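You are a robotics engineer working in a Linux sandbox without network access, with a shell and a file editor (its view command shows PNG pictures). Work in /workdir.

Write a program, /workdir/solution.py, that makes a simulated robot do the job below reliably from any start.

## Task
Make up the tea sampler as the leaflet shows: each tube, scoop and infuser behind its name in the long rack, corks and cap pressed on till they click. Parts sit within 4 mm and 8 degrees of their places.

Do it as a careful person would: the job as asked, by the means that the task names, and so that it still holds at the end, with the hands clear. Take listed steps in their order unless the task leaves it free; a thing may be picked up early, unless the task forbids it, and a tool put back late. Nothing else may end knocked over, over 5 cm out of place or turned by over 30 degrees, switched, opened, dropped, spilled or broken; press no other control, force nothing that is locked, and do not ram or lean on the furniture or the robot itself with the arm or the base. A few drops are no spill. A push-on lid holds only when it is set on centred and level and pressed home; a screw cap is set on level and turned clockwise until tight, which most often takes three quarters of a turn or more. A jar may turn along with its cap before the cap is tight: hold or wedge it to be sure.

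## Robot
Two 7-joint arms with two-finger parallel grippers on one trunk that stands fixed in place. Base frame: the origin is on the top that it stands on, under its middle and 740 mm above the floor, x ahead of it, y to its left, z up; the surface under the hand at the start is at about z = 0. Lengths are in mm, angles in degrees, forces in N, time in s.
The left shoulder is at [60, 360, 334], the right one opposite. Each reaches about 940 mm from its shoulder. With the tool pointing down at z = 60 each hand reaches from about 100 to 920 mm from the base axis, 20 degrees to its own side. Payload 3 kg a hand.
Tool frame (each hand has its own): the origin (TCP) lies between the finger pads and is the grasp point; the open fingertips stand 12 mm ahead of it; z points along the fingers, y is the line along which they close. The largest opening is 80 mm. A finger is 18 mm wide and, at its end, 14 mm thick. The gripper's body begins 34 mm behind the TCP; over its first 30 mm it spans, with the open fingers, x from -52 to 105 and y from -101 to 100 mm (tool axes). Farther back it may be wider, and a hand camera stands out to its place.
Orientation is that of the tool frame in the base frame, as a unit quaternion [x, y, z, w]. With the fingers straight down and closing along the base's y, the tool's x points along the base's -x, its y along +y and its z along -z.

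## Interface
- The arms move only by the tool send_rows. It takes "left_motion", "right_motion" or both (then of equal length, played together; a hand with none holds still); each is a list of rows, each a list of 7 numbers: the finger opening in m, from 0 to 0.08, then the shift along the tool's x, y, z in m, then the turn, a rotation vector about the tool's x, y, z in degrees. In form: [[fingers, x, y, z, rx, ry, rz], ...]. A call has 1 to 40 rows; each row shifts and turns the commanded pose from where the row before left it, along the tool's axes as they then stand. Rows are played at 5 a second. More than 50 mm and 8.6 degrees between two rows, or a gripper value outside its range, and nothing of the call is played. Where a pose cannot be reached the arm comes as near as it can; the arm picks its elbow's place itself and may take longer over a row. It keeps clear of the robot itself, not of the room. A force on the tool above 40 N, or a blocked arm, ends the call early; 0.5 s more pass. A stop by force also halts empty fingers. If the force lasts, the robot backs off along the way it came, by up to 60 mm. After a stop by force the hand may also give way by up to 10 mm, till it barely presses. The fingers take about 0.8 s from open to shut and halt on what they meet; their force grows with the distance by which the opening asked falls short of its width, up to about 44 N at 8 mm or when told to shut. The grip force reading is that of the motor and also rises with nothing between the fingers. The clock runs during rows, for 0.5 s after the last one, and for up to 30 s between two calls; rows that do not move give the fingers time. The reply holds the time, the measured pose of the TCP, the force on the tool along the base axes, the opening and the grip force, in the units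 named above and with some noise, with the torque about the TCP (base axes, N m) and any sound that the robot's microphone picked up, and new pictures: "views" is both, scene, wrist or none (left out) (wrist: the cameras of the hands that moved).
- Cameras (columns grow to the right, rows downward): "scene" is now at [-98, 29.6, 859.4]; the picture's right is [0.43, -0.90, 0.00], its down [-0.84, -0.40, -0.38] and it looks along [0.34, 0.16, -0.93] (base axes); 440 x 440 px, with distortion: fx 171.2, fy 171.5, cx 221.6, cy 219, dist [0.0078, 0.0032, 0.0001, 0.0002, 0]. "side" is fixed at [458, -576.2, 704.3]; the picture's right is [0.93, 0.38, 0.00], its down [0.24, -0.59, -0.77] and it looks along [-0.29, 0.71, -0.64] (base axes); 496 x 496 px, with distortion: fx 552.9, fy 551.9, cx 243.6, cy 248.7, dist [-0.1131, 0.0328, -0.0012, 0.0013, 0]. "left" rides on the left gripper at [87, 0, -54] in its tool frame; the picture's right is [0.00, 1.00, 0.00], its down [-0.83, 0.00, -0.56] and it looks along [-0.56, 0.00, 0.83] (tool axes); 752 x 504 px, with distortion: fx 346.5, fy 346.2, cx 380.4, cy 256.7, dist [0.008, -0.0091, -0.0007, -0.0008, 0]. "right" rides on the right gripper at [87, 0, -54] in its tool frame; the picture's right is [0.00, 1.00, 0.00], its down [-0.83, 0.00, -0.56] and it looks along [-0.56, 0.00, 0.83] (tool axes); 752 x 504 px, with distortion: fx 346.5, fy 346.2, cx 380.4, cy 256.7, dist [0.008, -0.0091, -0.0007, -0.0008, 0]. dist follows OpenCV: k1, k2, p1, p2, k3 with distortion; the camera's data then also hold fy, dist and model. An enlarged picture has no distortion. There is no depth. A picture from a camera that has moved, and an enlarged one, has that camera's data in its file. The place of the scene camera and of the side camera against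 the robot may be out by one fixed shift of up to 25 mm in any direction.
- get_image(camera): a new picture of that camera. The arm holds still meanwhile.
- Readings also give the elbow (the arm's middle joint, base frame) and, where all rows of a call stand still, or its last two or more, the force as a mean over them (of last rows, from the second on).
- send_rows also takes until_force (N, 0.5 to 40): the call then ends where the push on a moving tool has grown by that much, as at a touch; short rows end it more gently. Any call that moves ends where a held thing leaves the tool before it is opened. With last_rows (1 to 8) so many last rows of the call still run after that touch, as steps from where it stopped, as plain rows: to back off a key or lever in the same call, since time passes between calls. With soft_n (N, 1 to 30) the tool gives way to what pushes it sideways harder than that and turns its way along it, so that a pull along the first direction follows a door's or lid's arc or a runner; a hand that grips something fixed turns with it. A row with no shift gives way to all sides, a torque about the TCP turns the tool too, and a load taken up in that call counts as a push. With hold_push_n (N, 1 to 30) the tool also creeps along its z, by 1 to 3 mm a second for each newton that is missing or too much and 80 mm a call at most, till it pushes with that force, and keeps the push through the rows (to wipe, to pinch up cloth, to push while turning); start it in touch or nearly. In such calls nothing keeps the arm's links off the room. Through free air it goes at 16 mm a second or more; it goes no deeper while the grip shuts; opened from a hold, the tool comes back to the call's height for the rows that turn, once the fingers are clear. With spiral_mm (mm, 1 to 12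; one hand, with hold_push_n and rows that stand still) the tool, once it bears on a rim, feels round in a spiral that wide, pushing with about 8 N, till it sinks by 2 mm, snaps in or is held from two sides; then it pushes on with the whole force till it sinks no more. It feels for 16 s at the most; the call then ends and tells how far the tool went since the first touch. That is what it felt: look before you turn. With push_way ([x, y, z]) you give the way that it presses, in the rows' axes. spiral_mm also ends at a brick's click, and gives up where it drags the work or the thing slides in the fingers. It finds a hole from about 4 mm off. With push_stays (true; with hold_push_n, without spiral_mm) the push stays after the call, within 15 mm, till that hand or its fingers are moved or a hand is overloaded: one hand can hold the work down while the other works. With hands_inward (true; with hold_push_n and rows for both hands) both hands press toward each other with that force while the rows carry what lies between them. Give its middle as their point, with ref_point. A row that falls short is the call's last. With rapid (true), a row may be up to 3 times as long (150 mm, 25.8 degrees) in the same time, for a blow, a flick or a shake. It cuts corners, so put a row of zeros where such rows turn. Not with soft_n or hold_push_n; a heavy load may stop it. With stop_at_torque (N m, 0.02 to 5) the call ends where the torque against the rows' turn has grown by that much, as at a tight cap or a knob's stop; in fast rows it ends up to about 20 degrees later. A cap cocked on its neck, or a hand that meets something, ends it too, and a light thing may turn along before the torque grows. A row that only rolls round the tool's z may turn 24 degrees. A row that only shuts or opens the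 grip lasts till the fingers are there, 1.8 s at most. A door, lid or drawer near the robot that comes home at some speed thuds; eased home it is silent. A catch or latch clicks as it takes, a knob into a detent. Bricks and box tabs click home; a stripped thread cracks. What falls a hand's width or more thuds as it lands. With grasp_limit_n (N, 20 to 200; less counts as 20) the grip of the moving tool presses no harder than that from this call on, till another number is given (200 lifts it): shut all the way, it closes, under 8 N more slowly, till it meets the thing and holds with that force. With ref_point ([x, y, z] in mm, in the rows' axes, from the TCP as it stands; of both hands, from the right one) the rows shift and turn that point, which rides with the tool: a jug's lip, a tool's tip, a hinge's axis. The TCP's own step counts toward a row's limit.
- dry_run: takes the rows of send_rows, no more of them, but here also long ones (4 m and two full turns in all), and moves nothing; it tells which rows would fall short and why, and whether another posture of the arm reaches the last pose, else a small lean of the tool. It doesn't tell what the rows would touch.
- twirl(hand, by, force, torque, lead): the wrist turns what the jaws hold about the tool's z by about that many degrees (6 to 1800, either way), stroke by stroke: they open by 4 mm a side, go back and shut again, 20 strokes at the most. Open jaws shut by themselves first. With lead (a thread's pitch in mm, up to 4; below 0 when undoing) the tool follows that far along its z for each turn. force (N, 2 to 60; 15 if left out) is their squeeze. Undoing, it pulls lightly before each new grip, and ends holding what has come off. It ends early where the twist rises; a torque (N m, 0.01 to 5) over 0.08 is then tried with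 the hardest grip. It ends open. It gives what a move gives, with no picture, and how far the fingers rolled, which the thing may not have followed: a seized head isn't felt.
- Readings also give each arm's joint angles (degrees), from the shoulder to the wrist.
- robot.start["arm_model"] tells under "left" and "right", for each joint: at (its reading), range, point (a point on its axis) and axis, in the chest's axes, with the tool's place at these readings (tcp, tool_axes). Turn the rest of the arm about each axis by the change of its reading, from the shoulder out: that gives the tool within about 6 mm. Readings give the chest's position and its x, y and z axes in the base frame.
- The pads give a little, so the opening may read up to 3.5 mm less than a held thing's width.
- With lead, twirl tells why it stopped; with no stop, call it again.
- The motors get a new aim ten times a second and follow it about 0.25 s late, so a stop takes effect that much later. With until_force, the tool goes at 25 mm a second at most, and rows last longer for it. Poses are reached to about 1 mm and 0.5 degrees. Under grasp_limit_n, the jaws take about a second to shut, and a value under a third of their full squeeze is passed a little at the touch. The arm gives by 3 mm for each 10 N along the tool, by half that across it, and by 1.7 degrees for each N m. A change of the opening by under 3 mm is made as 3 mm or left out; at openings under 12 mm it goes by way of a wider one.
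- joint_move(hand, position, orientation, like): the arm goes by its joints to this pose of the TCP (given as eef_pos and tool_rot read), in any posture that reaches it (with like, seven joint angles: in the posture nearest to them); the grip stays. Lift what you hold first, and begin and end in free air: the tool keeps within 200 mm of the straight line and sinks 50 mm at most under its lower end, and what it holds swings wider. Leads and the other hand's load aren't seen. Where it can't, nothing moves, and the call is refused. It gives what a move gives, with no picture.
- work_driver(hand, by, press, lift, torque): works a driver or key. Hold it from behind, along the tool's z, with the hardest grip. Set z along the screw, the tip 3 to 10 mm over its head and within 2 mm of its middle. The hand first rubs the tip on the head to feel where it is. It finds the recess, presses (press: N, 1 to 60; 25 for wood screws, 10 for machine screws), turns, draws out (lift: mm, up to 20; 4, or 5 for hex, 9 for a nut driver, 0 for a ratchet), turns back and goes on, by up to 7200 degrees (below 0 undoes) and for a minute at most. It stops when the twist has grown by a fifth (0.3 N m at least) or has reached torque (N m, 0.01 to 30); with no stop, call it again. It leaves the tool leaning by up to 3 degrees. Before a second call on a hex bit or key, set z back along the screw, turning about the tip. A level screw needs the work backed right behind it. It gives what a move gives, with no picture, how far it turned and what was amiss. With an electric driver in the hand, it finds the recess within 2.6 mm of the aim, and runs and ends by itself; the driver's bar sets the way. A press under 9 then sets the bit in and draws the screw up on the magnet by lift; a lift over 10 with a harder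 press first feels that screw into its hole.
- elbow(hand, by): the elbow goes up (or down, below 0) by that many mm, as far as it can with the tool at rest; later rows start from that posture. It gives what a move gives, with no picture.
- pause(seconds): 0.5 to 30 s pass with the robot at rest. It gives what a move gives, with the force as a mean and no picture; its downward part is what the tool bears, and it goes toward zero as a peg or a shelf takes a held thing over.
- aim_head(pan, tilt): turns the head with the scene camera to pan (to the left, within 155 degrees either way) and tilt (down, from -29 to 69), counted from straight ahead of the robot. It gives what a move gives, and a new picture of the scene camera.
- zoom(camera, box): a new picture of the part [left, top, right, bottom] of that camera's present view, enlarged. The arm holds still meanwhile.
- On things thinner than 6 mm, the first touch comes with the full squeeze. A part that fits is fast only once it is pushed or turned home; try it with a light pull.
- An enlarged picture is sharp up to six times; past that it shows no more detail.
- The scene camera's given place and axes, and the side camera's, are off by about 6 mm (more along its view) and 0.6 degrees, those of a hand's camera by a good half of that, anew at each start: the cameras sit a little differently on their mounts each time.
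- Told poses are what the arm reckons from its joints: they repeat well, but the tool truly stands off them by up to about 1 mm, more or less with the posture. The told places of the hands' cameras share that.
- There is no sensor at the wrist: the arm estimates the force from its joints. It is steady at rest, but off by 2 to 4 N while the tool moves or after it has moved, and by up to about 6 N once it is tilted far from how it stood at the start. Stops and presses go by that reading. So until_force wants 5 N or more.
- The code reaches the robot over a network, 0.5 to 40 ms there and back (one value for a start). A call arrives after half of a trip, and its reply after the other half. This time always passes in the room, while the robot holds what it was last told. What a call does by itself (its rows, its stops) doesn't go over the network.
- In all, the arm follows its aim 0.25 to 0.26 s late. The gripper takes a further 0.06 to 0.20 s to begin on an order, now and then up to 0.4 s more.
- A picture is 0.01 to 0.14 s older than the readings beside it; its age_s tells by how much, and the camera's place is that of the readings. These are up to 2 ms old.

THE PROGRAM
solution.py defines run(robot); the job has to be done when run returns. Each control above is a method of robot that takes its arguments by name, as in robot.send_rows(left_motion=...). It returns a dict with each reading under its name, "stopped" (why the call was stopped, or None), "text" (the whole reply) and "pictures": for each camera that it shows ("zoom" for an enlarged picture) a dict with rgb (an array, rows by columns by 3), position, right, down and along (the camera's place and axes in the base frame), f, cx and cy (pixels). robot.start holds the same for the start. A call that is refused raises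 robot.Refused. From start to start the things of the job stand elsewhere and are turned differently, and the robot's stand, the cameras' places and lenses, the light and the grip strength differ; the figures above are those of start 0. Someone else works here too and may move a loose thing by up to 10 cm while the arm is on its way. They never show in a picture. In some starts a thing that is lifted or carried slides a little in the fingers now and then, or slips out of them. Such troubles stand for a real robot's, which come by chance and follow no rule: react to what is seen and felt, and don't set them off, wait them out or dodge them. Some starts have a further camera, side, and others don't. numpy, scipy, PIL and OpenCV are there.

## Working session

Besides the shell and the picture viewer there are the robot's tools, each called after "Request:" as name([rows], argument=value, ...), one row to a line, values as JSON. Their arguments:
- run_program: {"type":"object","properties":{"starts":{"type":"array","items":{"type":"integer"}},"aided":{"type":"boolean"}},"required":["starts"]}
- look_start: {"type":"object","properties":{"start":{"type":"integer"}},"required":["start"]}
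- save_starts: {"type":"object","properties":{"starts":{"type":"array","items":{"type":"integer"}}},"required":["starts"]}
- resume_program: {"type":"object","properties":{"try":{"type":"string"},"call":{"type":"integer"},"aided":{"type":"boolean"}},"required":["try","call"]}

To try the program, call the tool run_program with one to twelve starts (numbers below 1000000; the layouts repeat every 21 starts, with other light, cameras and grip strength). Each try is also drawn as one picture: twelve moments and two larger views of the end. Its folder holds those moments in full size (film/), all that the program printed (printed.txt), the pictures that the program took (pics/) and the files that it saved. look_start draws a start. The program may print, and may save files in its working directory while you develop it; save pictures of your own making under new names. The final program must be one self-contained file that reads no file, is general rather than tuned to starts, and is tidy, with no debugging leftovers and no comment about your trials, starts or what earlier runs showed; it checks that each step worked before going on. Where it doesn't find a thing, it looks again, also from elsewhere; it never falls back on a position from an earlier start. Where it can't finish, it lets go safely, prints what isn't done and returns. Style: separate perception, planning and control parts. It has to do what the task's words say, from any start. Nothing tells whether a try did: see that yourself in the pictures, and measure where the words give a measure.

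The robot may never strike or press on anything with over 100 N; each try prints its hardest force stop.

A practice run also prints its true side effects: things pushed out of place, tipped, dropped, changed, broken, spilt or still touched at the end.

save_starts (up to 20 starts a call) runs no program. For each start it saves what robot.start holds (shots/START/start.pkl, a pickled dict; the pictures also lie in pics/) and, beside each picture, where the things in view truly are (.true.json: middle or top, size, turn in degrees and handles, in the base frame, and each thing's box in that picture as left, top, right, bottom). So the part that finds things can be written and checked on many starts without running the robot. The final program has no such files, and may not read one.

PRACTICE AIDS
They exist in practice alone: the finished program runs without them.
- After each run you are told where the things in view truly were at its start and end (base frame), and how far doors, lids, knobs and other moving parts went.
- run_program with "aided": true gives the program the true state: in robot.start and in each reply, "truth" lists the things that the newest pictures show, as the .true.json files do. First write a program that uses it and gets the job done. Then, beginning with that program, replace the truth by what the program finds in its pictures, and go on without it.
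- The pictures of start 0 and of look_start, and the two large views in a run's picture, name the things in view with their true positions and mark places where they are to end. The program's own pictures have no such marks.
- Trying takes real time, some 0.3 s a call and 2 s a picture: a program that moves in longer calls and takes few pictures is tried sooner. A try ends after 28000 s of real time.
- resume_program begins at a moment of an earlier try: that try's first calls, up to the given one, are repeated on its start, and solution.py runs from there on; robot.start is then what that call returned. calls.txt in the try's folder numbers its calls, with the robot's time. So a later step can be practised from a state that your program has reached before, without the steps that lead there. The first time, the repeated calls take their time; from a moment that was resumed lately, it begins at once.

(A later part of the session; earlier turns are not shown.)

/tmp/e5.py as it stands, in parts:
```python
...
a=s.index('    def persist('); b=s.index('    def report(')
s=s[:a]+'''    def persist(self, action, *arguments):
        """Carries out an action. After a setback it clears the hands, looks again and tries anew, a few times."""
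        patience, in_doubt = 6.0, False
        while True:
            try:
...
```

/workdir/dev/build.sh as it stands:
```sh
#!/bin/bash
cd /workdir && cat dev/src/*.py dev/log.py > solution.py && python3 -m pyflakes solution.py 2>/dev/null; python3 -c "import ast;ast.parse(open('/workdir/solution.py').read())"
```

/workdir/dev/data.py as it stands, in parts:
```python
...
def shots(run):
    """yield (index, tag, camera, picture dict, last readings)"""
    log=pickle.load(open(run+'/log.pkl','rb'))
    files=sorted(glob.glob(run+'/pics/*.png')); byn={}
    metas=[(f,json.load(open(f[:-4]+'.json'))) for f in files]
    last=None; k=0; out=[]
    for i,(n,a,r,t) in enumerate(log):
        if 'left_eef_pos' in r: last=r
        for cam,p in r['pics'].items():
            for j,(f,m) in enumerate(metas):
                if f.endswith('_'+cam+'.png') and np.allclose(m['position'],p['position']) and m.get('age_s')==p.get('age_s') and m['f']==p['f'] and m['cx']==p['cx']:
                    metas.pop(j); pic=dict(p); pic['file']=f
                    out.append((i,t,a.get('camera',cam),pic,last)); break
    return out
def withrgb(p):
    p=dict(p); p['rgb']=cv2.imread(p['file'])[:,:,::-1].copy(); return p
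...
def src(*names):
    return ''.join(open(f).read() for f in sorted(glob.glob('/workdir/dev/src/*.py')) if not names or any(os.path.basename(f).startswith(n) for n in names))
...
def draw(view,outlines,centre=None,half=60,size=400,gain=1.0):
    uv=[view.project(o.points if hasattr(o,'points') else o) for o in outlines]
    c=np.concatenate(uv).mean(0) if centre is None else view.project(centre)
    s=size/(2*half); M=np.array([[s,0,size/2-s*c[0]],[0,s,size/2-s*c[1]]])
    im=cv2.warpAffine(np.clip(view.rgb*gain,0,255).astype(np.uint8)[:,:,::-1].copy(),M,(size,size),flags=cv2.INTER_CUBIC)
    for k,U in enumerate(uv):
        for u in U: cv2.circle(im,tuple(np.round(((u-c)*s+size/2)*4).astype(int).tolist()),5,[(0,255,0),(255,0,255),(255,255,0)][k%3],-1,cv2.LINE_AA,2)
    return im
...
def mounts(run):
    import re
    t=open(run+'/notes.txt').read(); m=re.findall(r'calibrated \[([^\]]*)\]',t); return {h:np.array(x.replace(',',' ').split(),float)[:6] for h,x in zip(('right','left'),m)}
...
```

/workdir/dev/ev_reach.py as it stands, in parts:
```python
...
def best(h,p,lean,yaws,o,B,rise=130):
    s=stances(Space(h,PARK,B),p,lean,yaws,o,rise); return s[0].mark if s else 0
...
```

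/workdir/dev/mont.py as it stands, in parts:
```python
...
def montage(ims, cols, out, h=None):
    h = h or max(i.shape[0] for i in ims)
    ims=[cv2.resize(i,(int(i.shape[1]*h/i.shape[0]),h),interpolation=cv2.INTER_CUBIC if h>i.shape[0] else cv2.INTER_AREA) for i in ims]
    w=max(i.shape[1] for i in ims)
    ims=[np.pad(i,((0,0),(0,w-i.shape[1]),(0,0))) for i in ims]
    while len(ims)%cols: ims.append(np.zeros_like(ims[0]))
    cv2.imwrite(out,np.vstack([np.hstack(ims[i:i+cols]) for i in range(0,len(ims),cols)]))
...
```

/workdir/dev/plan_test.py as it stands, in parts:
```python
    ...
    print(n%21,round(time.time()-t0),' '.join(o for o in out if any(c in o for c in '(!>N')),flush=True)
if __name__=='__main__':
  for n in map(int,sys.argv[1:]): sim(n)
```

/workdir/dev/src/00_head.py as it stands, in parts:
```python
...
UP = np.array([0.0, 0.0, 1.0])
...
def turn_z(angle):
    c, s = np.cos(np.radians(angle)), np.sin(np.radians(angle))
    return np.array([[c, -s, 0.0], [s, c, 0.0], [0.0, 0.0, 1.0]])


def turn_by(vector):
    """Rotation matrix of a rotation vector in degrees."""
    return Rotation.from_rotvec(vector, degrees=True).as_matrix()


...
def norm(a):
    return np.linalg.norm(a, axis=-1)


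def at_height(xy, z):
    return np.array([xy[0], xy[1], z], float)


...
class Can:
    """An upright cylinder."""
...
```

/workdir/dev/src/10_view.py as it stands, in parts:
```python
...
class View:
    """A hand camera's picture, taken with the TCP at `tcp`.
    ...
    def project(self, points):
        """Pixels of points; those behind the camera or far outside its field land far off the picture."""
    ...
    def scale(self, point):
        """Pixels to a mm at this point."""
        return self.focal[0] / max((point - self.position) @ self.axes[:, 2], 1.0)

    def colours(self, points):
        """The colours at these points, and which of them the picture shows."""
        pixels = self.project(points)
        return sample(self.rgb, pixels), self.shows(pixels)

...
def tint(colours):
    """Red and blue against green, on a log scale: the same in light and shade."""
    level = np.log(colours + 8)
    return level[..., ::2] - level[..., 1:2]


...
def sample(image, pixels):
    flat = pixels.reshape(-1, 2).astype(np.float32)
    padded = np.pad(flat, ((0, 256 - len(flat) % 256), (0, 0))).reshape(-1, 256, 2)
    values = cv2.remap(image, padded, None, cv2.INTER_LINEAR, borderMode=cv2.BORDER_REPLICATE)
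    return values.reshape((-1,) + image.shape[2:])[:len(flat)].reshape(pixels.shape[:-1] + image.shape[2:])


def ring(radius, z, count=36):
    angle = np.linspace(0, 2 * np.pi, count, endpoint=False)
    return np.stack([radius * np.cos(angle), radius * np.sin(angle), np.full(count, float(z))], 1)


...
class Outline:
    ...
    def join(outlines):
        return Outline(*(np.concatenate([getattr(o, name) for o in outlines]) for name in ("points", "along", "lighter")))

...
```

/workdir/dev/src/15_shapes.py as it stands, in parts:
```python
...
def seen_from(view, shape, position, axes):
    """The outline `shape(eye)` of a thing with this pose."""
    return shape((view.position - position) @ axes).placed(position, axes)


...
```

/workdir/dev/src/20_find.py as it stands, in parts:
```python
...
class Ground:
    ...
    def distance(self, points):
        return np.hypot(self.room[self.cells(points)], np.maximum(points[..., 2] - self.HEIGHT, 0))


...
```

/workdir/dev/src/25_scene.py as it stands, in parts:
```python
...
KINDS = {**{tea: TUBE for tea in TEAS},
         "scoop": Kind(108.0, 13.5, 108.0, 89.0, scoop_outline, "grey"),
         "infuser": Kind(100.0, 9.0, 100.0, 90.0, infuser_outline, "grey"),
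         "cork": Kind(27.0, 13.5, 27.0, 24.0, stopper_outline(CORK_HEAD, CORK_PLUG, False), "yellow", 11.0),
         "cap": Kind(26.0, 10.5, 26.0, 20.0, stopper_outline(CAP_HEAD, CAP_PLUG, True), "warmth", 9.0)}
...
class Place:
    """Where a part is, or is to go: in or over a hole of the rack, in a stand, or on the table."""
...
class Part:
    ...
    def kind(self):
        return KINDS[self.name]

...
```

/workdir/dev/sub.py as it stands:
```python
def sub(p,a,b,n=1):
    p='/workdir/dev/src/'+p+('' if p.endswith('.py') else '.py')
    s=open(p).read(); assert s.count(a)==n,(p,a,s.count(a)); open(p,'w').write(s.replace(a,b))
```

```bash
cd /workdir && sh dev/build.sh; cat > dev/dropdata.py <<'E'
import sys,re; sys.path.insert(0,'dev')
from data import *
exec(src()); np.set_printoptions(precision=1,suppress=True,linewidth=200)
def dataset(run):
    M=mounts(run); V={}; T={}
    for i,t,c,p,r in shots(run):
        if t and c in M:
            v=View(withrgb(p),np.array(r[c+'_eef_pos']),r[c+'_width'],M[c]); v.index=i; V.setdefault(t,[]).append(v)
    rows=[l for l in open(run+'/printed.txt').read().split('\n') if '[' in l and 'SETBACK' not in l]
    for i,l in enumerate(rows):
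        name,rest=l.split(' ['); n=[float(x) for x in re.findall(r'-?[\d.]+',rest)]
        if 'cork' in name: T['close%d'%i]=n
    return V,T
RUNS=sorted(glob.glob('runs/023_start*'))
if __name__=='__main__':
    from mont import montage
    ims=[]
    for run in RUNS:
        V,T=dataset(run)
        for t,n in T.items():
            if n[4]>10:
                c=np.array(n[:3]); sv=min(V['survey'],key=lambda v:norm(v.project(c)-v.centre))
                for v in V.get(t,[])[:2]+[sv]:
                    im=draw(v,[],c,half=32*v.scale(c),size=150); cv2.putText(im,'%s %s %d'%(run[14:],t[5:],n[4]),(2,12),0,.4,(0,255,0)); ims.append(im)
    montage(ims,9,'v/a.png',150)
E
python3 dev/dropdata.py
```

```text
(no output)
```

View /workdir/v/a.png

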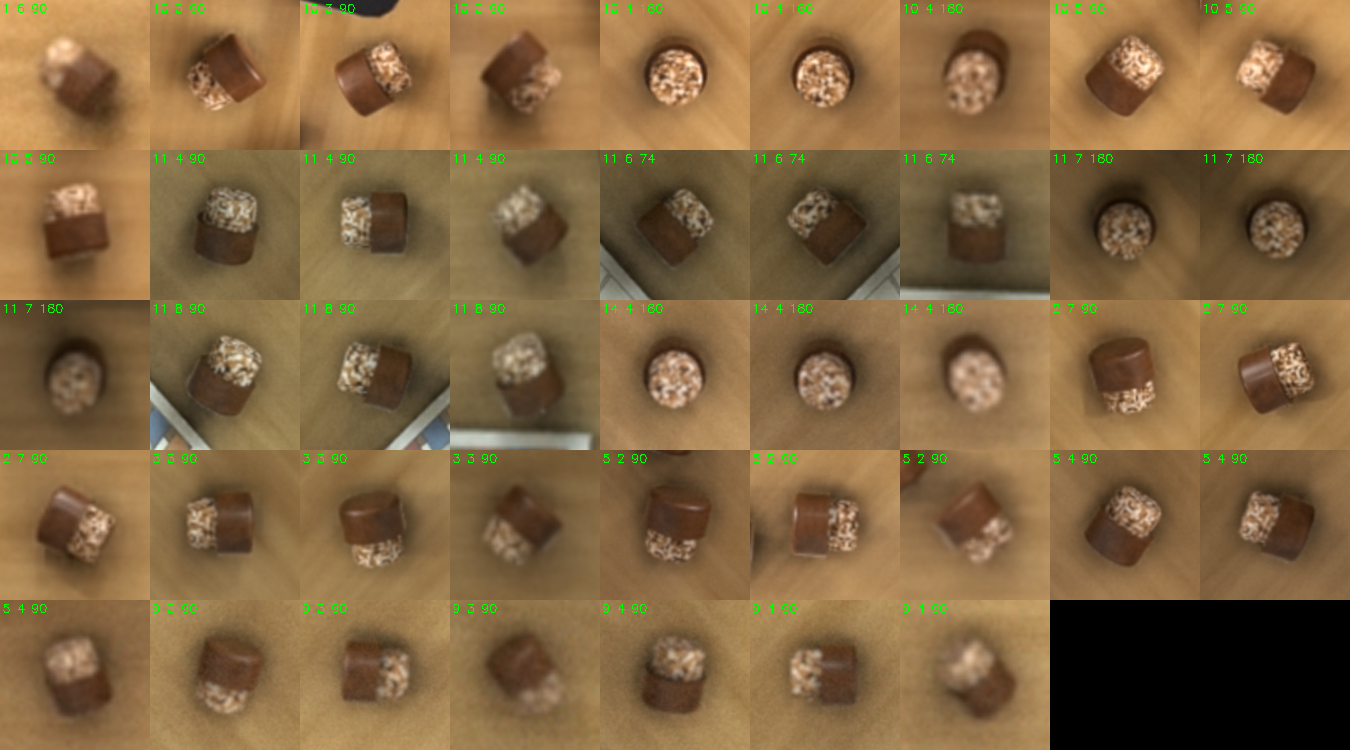

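```bash
cd /workdir && grep -n "lying" dev/src/*.py | cut -c1-190
```

```text
dev/src/25_scene.py:44:    yaw: float = 0.0  # where the scoop's mouth faces, or where a lying part's top points
dev/src/25_scene.py:47:    lying: bool = False
dev/src/25_scene.py:51:        return turn_z(self.yaw) @ turn_by([0, 90 * self.lying, 0])
dev/src/25_scene.py:70:        if self.place.lying:
dev/src/25_scene.py:141:                      [4.0, 4.0, 0.7, 15.0 if place.lying else 1.0], np.geomspace(*reaches, 4), kind.image)
dev/src/25_scene.py:190:    guesses = [Place(at_height(spot, kind.radius) - 15 * turn_z(yaw)[:, 0], yaw, lying=True) for yaw in range(0, 360, 30)]
dev/src/25_scene.py:191:    lying = max((locate(views, kind, guess, screens, 5.0) for guess in guesses), key=lambda found: found[1])
dev/src/25_scene.py:192:    return lying if lying[1] > upright[1] + 0.05 else upright
dev/src/45_plan.py:22:        self.askew = place.lying and not righting
dev/src/45_plan.py:34:        if place.lying and self.righting:
dev/src/45_plan.py:226:        for holds in self.holds(origin, origin.lying and not target.lying, not target.hole):
dev/src/45_plan.py:236:        for tip in TIP_HOLDS if tips_too and self.part.kind.plug and not place.lying else TIP_HOLDS[:1]:
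dev/src/45_plan.py:257:            if part.place.lying:
dev/src/45_plan.py:258:                return [Place(spot + part.kind.radius * UP - 15 * turn_z(yaw)[:, 0], yaw, lying=True)
dev/src/70_job.py:69:            note("again", len(self.scene.parts), [(p.middle.round().tolist(), p.place.lying) for p in self.scene.parts if p.kind.plug and not p.place.hole])
```

```bash
cd /workdir && cat > /tmp/e.py <<'E'
import sys; sys.path.insert(0,'dev')
from sub import sub
sub('25_scene','''    lying: bool = False

    @property
    def axes(self):
        return turn_z(self.yaw) @ turn_by([0, 90 * self.lying, 0])
''','''    tilt: int = 0  # 90 if it lies, 180 if it stands on its head

    @property
    def lying(self):
        return self.tilt == 90

    @property
    def axes(self):
        return turn_z(self.yaw) @ turn_by([0, self.tilt, 0])


def on_table(kind, spot, tilt=0, yaw=0.0):
    """The place of a part that rests on the table with its middle over this spot."""
    place = Place(None, yaw, tilt=tilt)
    place.foot = at_height(spot, kind.radius if place.lying else kind.height / 2) - kind.height / 2 * place.axes[:, 2]
    return place
''')
sub('25_scene',"        if self.place.lying:\n","        if self.place.tilt:\n")
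sub('45_plan','''                return [Place(spot + part.kind.radius * UP - 15 * turn_z(yaw)[:, 0], yaw, lying=True)
                        for spot in spots for yaw in (0, 90, 180, 270)]''','''                return [on_table(part.kind, spot, 90, yaw) for spot in spots for yaw in (0, 90, 180, 270)]''')
sub('25_scene',"Place(at_height(spot, kind.radius) - 15 * turn_z(yaw)[:, 0], yaw, lying=True)","on_table(kind, spot, 90, yaw)")
E
python3 /tmp/e.py; cat > dev/an45.py <<'E'
import sys; sys.path.insert(0,'dev')
from dropdata import *
def parts_seen(kind,place,eye):
    r=kind.radius
    pts=np.concatenate([ring(rad,z,n) for z,R in [(2,r-3),(kind.plug-3,r-3),(kind.plug+2.5,r),(kind.plug+8,r),(kind.height-2.5,r)] for rad,n in ((R-2,14),(R/2.2,6))])
    way=(eye-place.foot)@place.axes; steps=np.arange(1,38,1.)
    rays=pts[:,None]+(steps[:,None]-1)*way/norm(way)
    plug,head=(((Can(np.zeros(3),*s).distance(rays)<0)*steps).max(1) for s in ((0,kind.plug,r-3),(kind.plug,kind.height,r)))
    return pts@place.axes.T+place.foot,plug>head
def feats(view,spot,pts):
    ringc,sh=view.colours(ring(30,0)+at_height(spot,0)); d=norm(tint(ringc)-view.wood); ref=np.median(ringc[np.argsort(d)[:14]],0)
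    s=view.scale(at_height(spot,13)); im=cv2.GaussianBlur(view.rgb,(0,0),1.0*s)
    return np.log((sample(im,view.project(pts))+8)/(ref+8))
if __name__=='__main__':
  K=KINDS['cork']
  for run in RUNS:
    V,T=dataset(run); H=[];P=[];B=[];HU=[]
    for t,n in T.items():
        vs=V.get(t,[])
        if not vs: continue
        c=np.array(n[:3]); tilt=90*round(n[4]/90); best=None
        for yaw in (range(0,360,10) if tilt==90 else [0]):
            pl=on_table(K,c,tilt,yaw); F=[];L=[]
            for v in vs: pts,l=parts_seen(K,pl,v.position); F.append(feats(v,c,pts)); L.append(l)
            F,L=np.concatenate(F),np.concatenate(L); s=F[L,2].sum()-F[~L,2].sum()
            if not best or s>best[0]: best=s,F,L
        _,F,L=best; (H if tilt else HU).append(F[~L]); P.append(F[L])
        for v in vs:
            o=seen_from(v,K.outline,on_table(K,c).foot,np.eye(3)); 
            if tilt==0: B.append(feats(v,c,o.points+3.5*(o.points-c)/norm(o.points-c)[:,None]))
    def st(X):
        if not X: return ''
        X=np.concatenate(X); Y=np.c_[X[:,1],X[:,0]-X[:,1],X[:,2]-X[:,1]]
        return ' '.join('%d/%d/%d'%tuple(100*np.percentile(y,[10,50,90])) for y in Y.T)
    print(run[14:],'up',st(HU),'| head',st(H),'| plug',st(P),'| around',st(B))
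E
OMP_NUM_THREADS=1 python3 dev/an45.py
```

```text
Traceback (most recent call last):
  File "/workdir/dev/an45.py", line 35, in <module>
    print(run[14:],'up',st(HU),'| head',st(H),'| plug',st(P),'| around',st(B))
                                                       ~~^^^
  File "/workdir/dev/an45.py", line 34, in st
    return ' '.join('%d/%d/%d'%tuple(100*np.percentile(y,[10,50,90])) for y in Y.T)
           ~~~~~~~~^^^^^^^^^^^^^^^^^^^^^^^^^^^^^^^^^^^^^^^^^^^^^^^^^^^^^^^^^^^^^^^^
  File "/workdir/dev/an45.py", line 34, in <genexpr>
    return ' '.join('%d/%d/%d'%tuple(100*np.percentile(y,[10,50,90])) for y in Y.T)
                                         ~~~~~~~~~~~~~^^^^^^^^^^^^^^
IndexError: index -1 is out of bounds for axis 0 with size 0
```

```bash
cd /workdir && ls dev dev/src runs | head -150 && wc -l dev/src/*.py
```

```text
dev:
an1.py
an10.py
an11.py
an12.py
an13.py
an14.py
an15.py
an16.py
an17.py
an18.py
an19.py
an2.py
an20.py
an21.py
an22.py
an23.py
an24.py
an25.py
an26.py
an27.py
an28.py
an29.py
an3.py
an30.py
an31.py
an32.py
an33.py
an34.py
an35.py
an36.py
an37.py
an38.py
an39.py
an4.py
an40.py
an41.py
an42.py
an43.py
an44.py
an45.py
an5.py
an6.py
an7.py
an8.py
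an9.py
base.py
build.sh
calib_dev.py
calls.py
collect.py
ctx.py
data.py
drop.py
dropdata.py
ev2.py
ev3.py
ev4.py
ev_reach.py
finger_dev.py
flip.py
joint_dev.py
kin.py
layouts.py
log.py
m1.pkl
m13.pkl
mont.py
plan_test.py
prep.py
probe2.py
probes.pkl
probes2.pkl
sc21.pkl
sc22.pkl
sc23.pkl
sc24.pkl
sc25.pkl
sc26.pkl
sc27.pkl
sc28.pkl
sc29.pkl
sc30.pkl
sc31.pkl
sc32.pkl
sc33.pkl
sc34.pkl
sc35.pkl
sc36.pkl
sc37.pkl
sc38.pkl
sc39.pkl
sc40.pkl
sc41.pkl
sd21.pkl
sd22.pkl
sd23.pkl
sd24.pkl
sd25.pkl
sd26.pkl
sd27.pkl
sd28.pkl
sd29.pkl
sd30.pkl
sd31.pkl
sd32.pkl
sd33.pkl
sd34.pkl
sd35.pkl
sd36.pkl
sd37.pkl
sd38.pkl
sd39.pkl
sd40.pkl
sd41.pkl
show.py
slips.py
src
src_old
sub.py
surv_test.py
t1.py
t2.py
t_base.py
top.py
util.py
why.py
why2.py
why3.py
why4.py
why5.py
why6.py

dev/src:
00_head.py
10_view.py
15_shapes.py
20_find.py
25_scene.py
30_arm.py
35_route.py
40_reach.py
45_plan.py
50_rig.py
60_skills.py
70_job.py

runs:
002_start20
003_start0
   112 dev/src/00_head.py
   185 dev/src/10_view.py
   155 dev/src/15_shapes.py
   218 dev/src/20_find.py
   221 dev/src/25_scene.py
   134 dev/src/30_arm.py
   134 dev/src/35_route.py
    17 dev/src/40_reach.py
   307 dev/src/45_plan.py
    86 dev/src/50_rig.py
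   296 dev/src/60_skills.py
   141 dev/src/70_job.py
  2006 total
```

```bash
cd /workdir && cat dev/src/00_head.py dev/src/10_view.py dev/src/15_shapes.py
```

```text
"""Makes up the tea sampler in the leaflet's order: tubes, corks, scoop, infuser, cap.

Parts of this file: geometry, perception, planning, control, and the job itself.
Lengths are in mm and angles in degrees, in the robot's base frame unless said otherwise.
"""
import copy
import itertools
from contextlib import suppress
from dataclasses import dataclass, field, replace
from functools import cached_property

import cv2
import numpy as np
from scipy import ndimage
from scipy.optimize import least_squares, linear_sum_assignment
from scipy.sparse.csgraph import dijkstra
from scipy.spatial.transform import Rotation

HANDS = ("left", "right")
UP = np.array([0.0, 0.0, 1.0])


# ======================================================================== geometry

def turn_z(angle):
    c, s = np.cos(np.radians(angle)), np.sin(np.radians(angle))
    return np.array([[c, -s, 0.0], [s, c, 0.0], [0.0, 0.0, 1.0]])


def turn_by(vector):
    """Rotation matrix of a rotation vector in degrees."""
    return Rotation.from_rotvec(vector, degrees=True).as_matrix()


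def turn_of(matrix):
    """Rotation vector, in degrees, of a rotation matrix."""
    return Rotation.from_matrix(matrix).as_rotvec(degrees=True)


def wrap(angle):
    return (angle + 180.0) % 360.0 - 180.0


def dot(a, b):
    return (a * b).sum(-1)


def norm(a):
    return np.linalg.norm(a, axis=-1)


def at_height(xy, z):
    return np.array([xy[0], xy[1], z], float)


def tool_axes(yaw, lean=0.0):
    """Fingers down, the camera facing `yaw`; a positive lean points the fingers that way too and lowers the camera."""
    return turn_z(yaw) @ np.diag([-1.0, 1.0, -1.0]) @ turn_by([0.0, -lean, 0.0])


@dataclass
class Block:
    """A box with rounded edges; with no width it is a rod, with no size a ball."""
    centre: np.ndarray
    half: tuple
    axes: np.ndarray = field(default_factory=lambda: np.eye(3))
    radius: float = 0.0

    def distance(self, points):
        inside = np.abs((points - self.centre) @ self.axes) - self.half
        return norm(np.maximum(inside, 0)) + np.minimum(inside.max(-1), 0) - self.radius


@dataclass
class Can:
    """An upright cylinder."""
    centre: np.ndarray
    low: float
    high: float
    radius: float

    def distance(self, points):
        out = norm(points[..., :2] - self.centre[:2]) - self.radius
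        over = np.maximum(points[..., 2] - self.high, self.low - points[..., 2])
        return np.hypot(np.maximum(out, 0), np.maximum(over, 0)) + np.minimum(np.maximum(out, over), 0)


def least_distance(points, blocks):
    return np.min([block.distance(points).min(-1) for block in blocks], 0)


def skin(x, y, z, pitch):
    """Points on the faces of the box that spans these three ranges."""
    ticks = [np.linspace(a, b, int(np.ceil((b - a) / pitch)) + 1) for a, b in (x, y, z)]
    grid = np.stack(np.meshgrid(*ticks, indexing="ij"), -1)
    outer = np.ones(grid.shape[:3], bool)
    outer[1:-1, 1:-1, 1:-1] = False
    return grid[outer]


HAND_BODY = np.concatenate([skin((-22, 22), (-102, 102), (-100, -34), 11), skin((-52, -28), (-19, 19), (-82, -42), 9),
                            skin((22, 72), (-6, 6), (-95, -68), 12), skin((76, 108), (-20, 20), (-76, -43), 9)])


def finger_parts(opening):
    """Points on the tips and the shanks of both fingers, in the tool frame."""
    tip = skin((-9, 9), (0, 14), (-6, 12), 4.7)
    shank = np.concatenate([skin((-9.5, 9.5), (3, 16), (-12, -8), 6), skin((-10, 10), (7, 21), (-22, -18), 7),
                            skin((-11, 11), (6, 27), (-34, -28), 7)])
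    return [(part + [0, opening / 2, 0]) * [1, side, 1] for side in (1, -1) for part in (tip, shank)]


# ======================================================================== perception: pictures and outlines

CAMERA_PLACE = np.array([87.0, 0.0, -53.6])  # of a hand's camera, in the tool frame
CAMERA_AXES = np.array([[0, 1, 0], [-0.8265, 0, -0.5629], [-0.5629, 0, 0.8265]]).T
CAMERA_SLANT = 34.3


class View:
    """A hand camera's picture, taken with the TCP at `tcp`.

    `mount` (shift and turn in the camera's axes) tells how the camera sits off its nominal place.
    """

    def __init__(self, picture, tcp, opening, mount):
        self.rgb = picture["rgb"].astype(np.float32)
        axes = np.stack([picture["right"], picture["down"], picture["along"]], 1)
        self.told_axes = Rotation.from_matrix(axes).as_matrix()
        self.tcp, self.tool_axes = tcp, self.told_axes @ CAMERA_AXES.T
        self.told_position = tcp + self.tool_axes @ CAMERA_PLACE
        self.focal = np.array([picture["f"], picture.get("fy", picture["f"])], float)
        self.centre = np.array([picture["cx"], picture["cy"]], float)
        self.dist = np.array(picture.get("dist", np.zeros(5)), float)
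        self.size = np.array(self.rgb.shape[1::-1])
        self.grey, self.white = self.rgb.mean(2), self.rgb.min(2)
        self.warmth, self.yellow = self.rgb @ np.float32([1, 0, -1]), self.rgb @ np.float32([-1.36, 4, -2.64])
        self.set_mount(mount)
        self.free = np.ones(self.grey.shape, np.uint8)  # zero where the fingers are in the way
        for part in finger_parts(opening):
            pixels = self.project(part @ self.tool_axes.T + tcp).astype(np.int32)
            cv2.fillConvexPoly(self.free, cv2.convexHull(pixels), 0)
        self.free = cv2.erode(self.free, np.ones((5, 5))).astype(np.float32)

    def set_mount(self, mount):
        self.position = self.told_position + self.told_axes @ mount[:3]
        self.axes = self.told_axes @ turn_by(mount[3:])

    def project(self, points):
        """Pixels of points; those behind the camera or far outside its field land far off the picture."""
        local = (points - self.position) @ self.axes
        depth = np.maximum(local[..., 2], 1e-3)
        x, y = np.clip(local[..., 0] / depth, -2, 2), np.clip(local[..., 1] / depth, -2, 2)
        k1, k2, p1, p2, k3 = self.dist
        r2 = x * x + y * y
        held = np.minimum(r2, 3.0)
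        gain = 1 + held * (k1 + held * (k2 + held * k3))
        bent = np.stack([x * gain + 2 * p1 * x * y + p2 * (r2 + 2 * x * x),
                         y * gain + p1 * (r2 + 2 * y * y) + 2 * p2 * x * y], -1)
        return bent * self.focal + self.centre

    def shows(self, pixels, border=2.0):
        return ((pixels >= border) & (pixels <= self.size - 1 - border)).all(-1) & (sample(self.free, pixels) > 0.5)

    def scale(self, point):
        """Pixels to a mm at this point."""
        return self.focal[0] / max((point - self.position) @ self.axes[:, 2], 1.0)

    def colours(self, points):
        """The colours at these points, and which of them the picture shows."""
        pixels = self.project(points)
        return sample(self.rgb, pixels), self.shows(pixels)

    def plan(self, grid, z):
        """The picture as a plan of the level z: colours, and where it is shown."""
        return self.colours(np.concatenate([grid, np.full(grid.shape[:2] + (1,), z)], -1))

    @cached_property
    def wood(self):
        """The tint of the table in this picture."""
        colours, shown = self.plan(grid_of(np.array([[0, -450], [430, 450]]), 8.0), 0.0)
        return np.median(tint(colours[shown] if shown.any() else self.rgb.reshape(-1, 3)), 0)


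def tint(colours):
    """Red and blue against green, on a log scale: the same in light and shade."""
    level = np.log(colours + 8)
    return level[..., ::2] - level[..., 1:2]


def grid_of(area, pitch):
    return np.stack(np.meshgrid(*[np.arange(a, b, pitch) for a, b in area.T], indexing="ij"), -1)


def in_sight(eyes, points, screens):
    """Which points can be seen from their eyes, past these blocks."""
    way = eyes - points
    rays = points[..., None, :] + np.arange(3.0, 170, 4)[:, None] * (way / norm(way)[..., None])[..., None, :]
    return least_distance(rays, screens) > 0


def sample(image, pixels):
    flat = pixels.reshape(-1, 2).astype(np.float32)
    padded = np.pad(flat, ((0, 256 - len(flat) % 256), (0, 0))).reshape(-1, 256, 2)
    values = cv2.remap(image, padded, None, cv2.INTER_LINEAR, borderMode=cv2.BORDER_REPLICATE)
    return values.reshape((-1,) + image.shape[2:])[:len(flat)].reshape(pixels.shape[:-1] + image.shape[2:])


def ring(radius, z, count=36):
    angle = np.linspace(0, 2 * np.pi, count, endpoint=False)
    return np.stack([radius * np.cos(angle), radius * np.sin(angle), np.full(count, float(z))], 1)


@dataclass
class Outline:
    """Points on a thing's edges, each with the edge's direction and the way to its lighter side (zero: it has none)."""
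    points: np.ndarray
    along: np.ndarray
    lighter: np.ndarray

    @staticmethod
    def circle(centre, radius, count=36, dark_inside=True):
        out = ring(1.0, 0, count)
        return Outline(centre + radius * out, np.cross(UP, out), out if dark_inside else -out)

    @staticmethod
    def line(a, b, lighter, count):
        a, b = np.array(a, float), np.array(b, float)
        return Outline(np.linspace(a, b, count), np.tile((b - a) / norm(b - a), (count, 1)),
                       np.tile(np.array(lighter, float), (count, 1)))

    @staticmethod
    def join(outlines):
        return Outline(*(np.concatenate([getattr(o, name) for o in outlines]) for name in ("points", "along", "lighter")))

    def where(self, keep):
        return Outline(self.points[keep], self.along[keep], self.lighter[keep])

    def placed(self, position, axes):
        return Outline(self.points @ axes.T + position, self.along @ axes.T, self.lighter @ axes.T)


def find_edges(view, outline, reach, image=None):
    """For each outline point the nearest strong edge across it: pixel, normal, step in brightness (-1: not shown)."""
    pixels = view.project(outline.points)
    along = view.project(outline.points + 0.1 * outline.along) - pixels
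    along /= np.maximum(norm(along), 1e-9)[:, None]
    normal = along[:, ::-1] * [1, -1]
    normal *= np.sign(dot(normal, view.project(outline.points + 0.1 * outline.lighter) - pixels))[:, None]
    offsets = np.arange(-np.ceil(reach) - 3, np.ceil(reach) + 3.1, 0.5)
    spots = pixels[:, None, None] + offsets[:, None, None] * normal[:, None, None] \
        + np.array([-1.0, 0, 1])[:, None] * along[:, None, None]
    profile = sample(view.grey if image is None else image, spots).mean(2)
    slope = 5 * ndimage.gaussian_filter1d(profile, 2.0, axis=1, order=1)
    peak = (slope >= np.roll(slope, 1, 1)) & (slope > np.roll(slope, -1, 1)) & (np.abs(offsets) <= reach)
    best = (np.where(peak, slope, 0) * np.exp(-0.5 * (offsets / reach) ** 2)).argmax(1).clip(1, len(offsets) - 2)
    rows = np.arange(len(best))
    before, top, after = slope[rows, best - 1], slope[rows, best], slope[rows, best + 1]
    shift = offsets[best] + 0.25 * (after - before) / np.maximum(2 * top - before - after, 1e-6)
    step = np.where(view.shows(pixels, 4) & outline.lighter.any(1), np.where(peak[rows, best], top, 0).clip(0), -1)
    return pixels + np.where(step > 0, shift, 0)[:, None] * normal, normal, step


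@dataclass
class Fit:
    values: np.ndarray
    support: float  # the share of the shown outline that lies on clear edges


def fit_outline(views, model, guess, spread, reaches, image="grey", faint=3.0):
    """Adjusts `guess` till the outline `model(values, view)` lies on the pictures' edges.

    `spread` is how far each value may be off; `reaches` are the search widths in pixels, round by round.
    """
    guess, spread = np.array(guess, float), np.array(spread, float)
    values = guess.copy()
    for reach in reaches:
        edges = [find_edges(view, model(values, view), reach, getattr(view, image)) for view in views]
        steps = np.concatenate([step for _, _, step in edges])
        clear = steps > faint

        def misfit(x):
            return np.concatenate([dot(view.project(model(x, view).points) - pixels, normal)
                                   for view, (pixels, normal, _) in zip(views, edges)])

        off = misfit(values)
        slope = np.stack([(misfit(values + 0.01 * unit) - off) / 0.01 for unit in np.eye(len(values))], 1)
        change = np.zeros(len(values))
        for width in np.geomspace(reach, reach / 2.5 if reach > 2 else 0.4, 6):
            weight = clear / (1 + ((off + slope @ change) / width) ** 2) ** 2 / max(width, 1.0) ** 2
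            change = np.linalg.solve(slope.T * weight @ slope + np.diag(spread ** -2.0),
                                     (guess - values) / spread ** 2 - slope.T * weight @ off)
        values = values + change
    on_edge = np.sum(clear & (np.abs(off + slope @ change) < max(reaches[-1] / 2, 1.0)))
    return Fit(values, on_edge / max(np.sum(steps >= 0), len(steps) / (2 * len(views)), 1))


# ======================================================================== perception: the things' shapes

TEAS = ("mint", "rose", "chamomile", "lavender", "marigold", "cornflower", "rosehip", "cinnamon")
RACK_TOP, RACK_FLOOR, STAND_TOP, STAND_FLOOR = 42.0, 12.0, 25.0, 6.0
HOLES = {"scoop": (-163.0, 6.5), **{tea: (36.0 * i - 126, 13.5) for i, tea in enumerate(TEAS)},
         "infuser": (163.0, 9.5)}  # place along the rack and radius
BAND_RADIUS, BAND_LOW, BAND_HIGH = 13.3, 70.2, 81.8
# Radius and height of the corners of a stopper's head and plug.
CORK_HEAD = np.array([(10.5, 12.0), (12.4, 13.0), (13.2, 15.0), (13.2, 24.5), (12.9, 25.7), (12.0, 26.7), (10.7, 27.0)])
CORK_PLUG = np.array([(9.7, 0.0), (10.75, 1.2), (10.75, 24.0)])
CAP_HEAD = np.array([(9.7, 9.0), (10.5, 10.0), (10.5, 23.5), (10.1, 24.8), (9.2, 25.7), (8.0, 26.0)])
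CAP_PLUG = np.array([(6.3, 0.0), (7.0, 1.0), (7.0, 24.0)])


def pad_outline():
    """The dark pads of the open fingers, in the tool frame."""
    lines = []
    for s in (-1, 1):
        lines += [Outline.line([9, s * 49.5, -2.5], [9, s * 49.5, 8], [0, s, 0], 12),
                  Outline.line([7, s * 48.6, -5.3], [-7, s * 48.6, -5.3], [0, s, 0], 12),
                  Outline.line([9, s * 41.5, 9.7], [9, s * 47.5, 9.7], [0, 0, 1], 6),
                  Outline.line([-9, s * 41.5, -5.15], [-9, s * 46, -5.15], [0, 0, -1], 4),
                  Outline.line([-9, s * 40.3, -3.5], [-9, s * 40.3, -1], [0, -s, 0], 3)]
    return Outline.join(lines)


def holes_outline(names, count=20):
    """The rims of these holes, in the rack's frame."""
    return Outline.join([Outline.circle(np.array([HOLES[name][0], 0, RACK_TOP]), HOLES[name][1] - 0.1, count)
                         for name in names])


def facing(eye, radius):
    """Bearing of the eye from an upright cylinder, and the half angle of the side that it sees, in radians."""
    return np.arctan2(eye[1], eye[0]), np.arccos(min(radius / max(norm(eye[:2]), 1e-6), 1.0))


def arc(radius, z, angles, lighter):
    """Part of a level circle; `lighter` is (outward, upward)."""
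    out = np.stack([np.cos(angles), np.sin(angles), 0 * angles], 1)
    return Outline(radius * out + z * UP, np.cross(UP, out), lighter[0] * out + lighter[1] * UP)


def flanks(eye, radius, low, high, count, dark_inside=True):
    """The two sides of an upright cylinder as seen from `eye`."""
    bearing, half = facing(eye, radius)
    lines = []
    for angle in (bearing - half, bearing + half):
        out = np.array([np.cos(angle), np.sin(angle), 0])
        lines.append(Outline.line(radius * out + low * UP, radius * out + high * UP, out if dark_inside else -out, count))
    return Outline.join(lines)


def band_outline(eye):
    """A tube's white paper band, in the tube's frame."""
    bearing, half = facing(eye, BAND_RADIUS)
    angles = bearing + 0.93 * half * np.linspace(-1, 1, 21)
    return Outline.join([arc(BAND_RADIUS, BAND_LOW, angles, (0, 1)), arc(BAND_RADIUS, BAND_HIGH, angles, (0, -1)),
                         flanks(eye, BAND_RADIUS, BAND_LOW + 1.5, BAND_HIGH - 1.5, 6, dark_inside=False)])


def silhouette(eye, profile, centre, count=48):
    """The edge of a dark, convex, turned body as seen from `eye`, at even angles about a point inside it."""
    depth = norm(eye - centre)
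    sight = (eye - centre) / depth
    aside = np.cross(sight, UP) + [0, 1e-9, 0]
    plane = np.array([aside, np.cross(sight, aside)]) / norm(aside)
    body = np.concatenate([ring(radius, z, 48) for radius, z in profile]) - centre
    flat = body @ plane.T * (depth / (depth - body @ sight))[:, None]
    rays, normals = ring(1, 0, count)[:, :2], ring(1, 0, 180)[:, :2]
    lengths = (flat @ normals.T).max(0) / np.maximum(rays @ normals.T, 1e-6)
    out = normals[lengths.argmin(1)] @ plane
    return Outline(centre + lengths.min(1)[:, None] * rays @ plane, np.cross(sight, out), out)


def stopper_outline(head, plug, dark_plug):
    """The outline of a stopper's dark head and of what shows of its plug, in the stopper's frame."""
    def outline(eye):
        centre = 17.0 * UP
        wide, narrow = silhouette(eye, head, centre), silhouette(eye, plug, centre)
        beyond = norm(narrow.points - centre) > norm(wide.points - centre)
        wide.points[beyond], wide.along[beyond], wide.lighter[beyond] = (
            narrow.points[beyond], narrow.along[beyond], narrow.lighter[beyond] * dark_plug)
        return wide
    return outline


def looks_in(eye, height):
    """Whether the eye is high enough to see into an opening at this height."""
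    return eye[2] - height > 0.4 * norm(eye[:2])


def scoop_outline(eye):
    """The edge of the scoop's dark hollow, in the scoop's frame: its mouth faces x. It shows only from above."""
    out = ring(1.0, 0, 48)
    points = 11.35 * out
    points[:, 2] = np.minimum(118.3 - 2.5 * points[:, 0], 108.0)
    along = np.roll(points, -1, 0) - np.roll(points, 1, 0)
    return Outline(points, along / norm(along)[:, None], out * looks_in(eye, 108))


def infuser_outline(eye):
    """The edge of the infuser's dark bore, in the infuser's frame."""
    rim = Outline.circle(100 * UP, 7.5)
    return replace(rim, lighter=rim.lighter * looks_in(eye, 100))


def seen_from(view, shape, position, axes):
    """The outline `shape(eye)` of a thing with this pose."""
    return shape((view.position - position) @ axes).placed(position, axes)


def calibrate(views, rack_pose):
    """How a hand's camera sits on its mount, from the open fingers' pads and several views of the empty rack.

    The fit's values are the mount, the rack's pose, and small shifts for what the arm reckons amiss.
    """
    pads, holes = pad_outline(), holes_outline(TEAS, 12)
    fingers = copy.copy(views[0])
    fingers.grey = np.median([view.grey for view in views], 0).astype(np.float32)
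    fingers.free = np.ones_like(fingers.free)
    on_fingers = Outline.join([pads] * 3).placed(fingers.tcp, fingers.tool_axes)

    def pads_only(values, view):
        view.set_mount(values)
        return on_fingers

    spread = [4, 4, 7, 0.3, 0.3, 0.3]
    mount = max((fit_outline([fingers], pads_only, [*shift, 0, 0, 0], spread, (14, 8, 4, 2), faint=6)
                 for shift in itertools.product((0, -3.5, 3.5, -7, 7), (0, -3.5, 3.5, -7, 7), (0, -7, 7))),
                key=lambda fit: fit.support).values

    def model(values, view):
        view.set_mount(values[:6])
        if view is fingers:
            return on_fingers
        wobble = values[10:].reshape(-1, 3)[views.index(view)]
        return holes.placed(at_height(values[6:8], values[9]) + wobble, turn_z(values[8]))

    fit = fit_outline([fingers] + views, model, np.r_[mount, rack_pose, np.zeros(1 + 3 * len(views))],
                      spread + [10, 10, 3, 0.7] + [0.4] * 3 * len(views), (12, 9, 6, 4, 3, 2, 2))
    for view in views:
        view.set_mount(fit.values[:6])
    return fit


def right_way_round(views, pose):
    """The rack's pose with its x towards the wider end hole."""
    ends = holes_outline(("scoop", "infuser"), 30)
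    fits = [fit_outline(views, lambda values, view: ends.placed(at_height(values, 0), turn_z(values[2])),
                        np.add(pose, [0, 0, turn]), [0.3, 0.3, 0.1], (2, 2)) for turn in (0, 180)]
    note("way round", [round(fit.support, 2) for fit in fits])
    return np.array([pose[0], pose[1], wrap(pose[2] + 180 * (fits[1].support > fits[0].support))])
```

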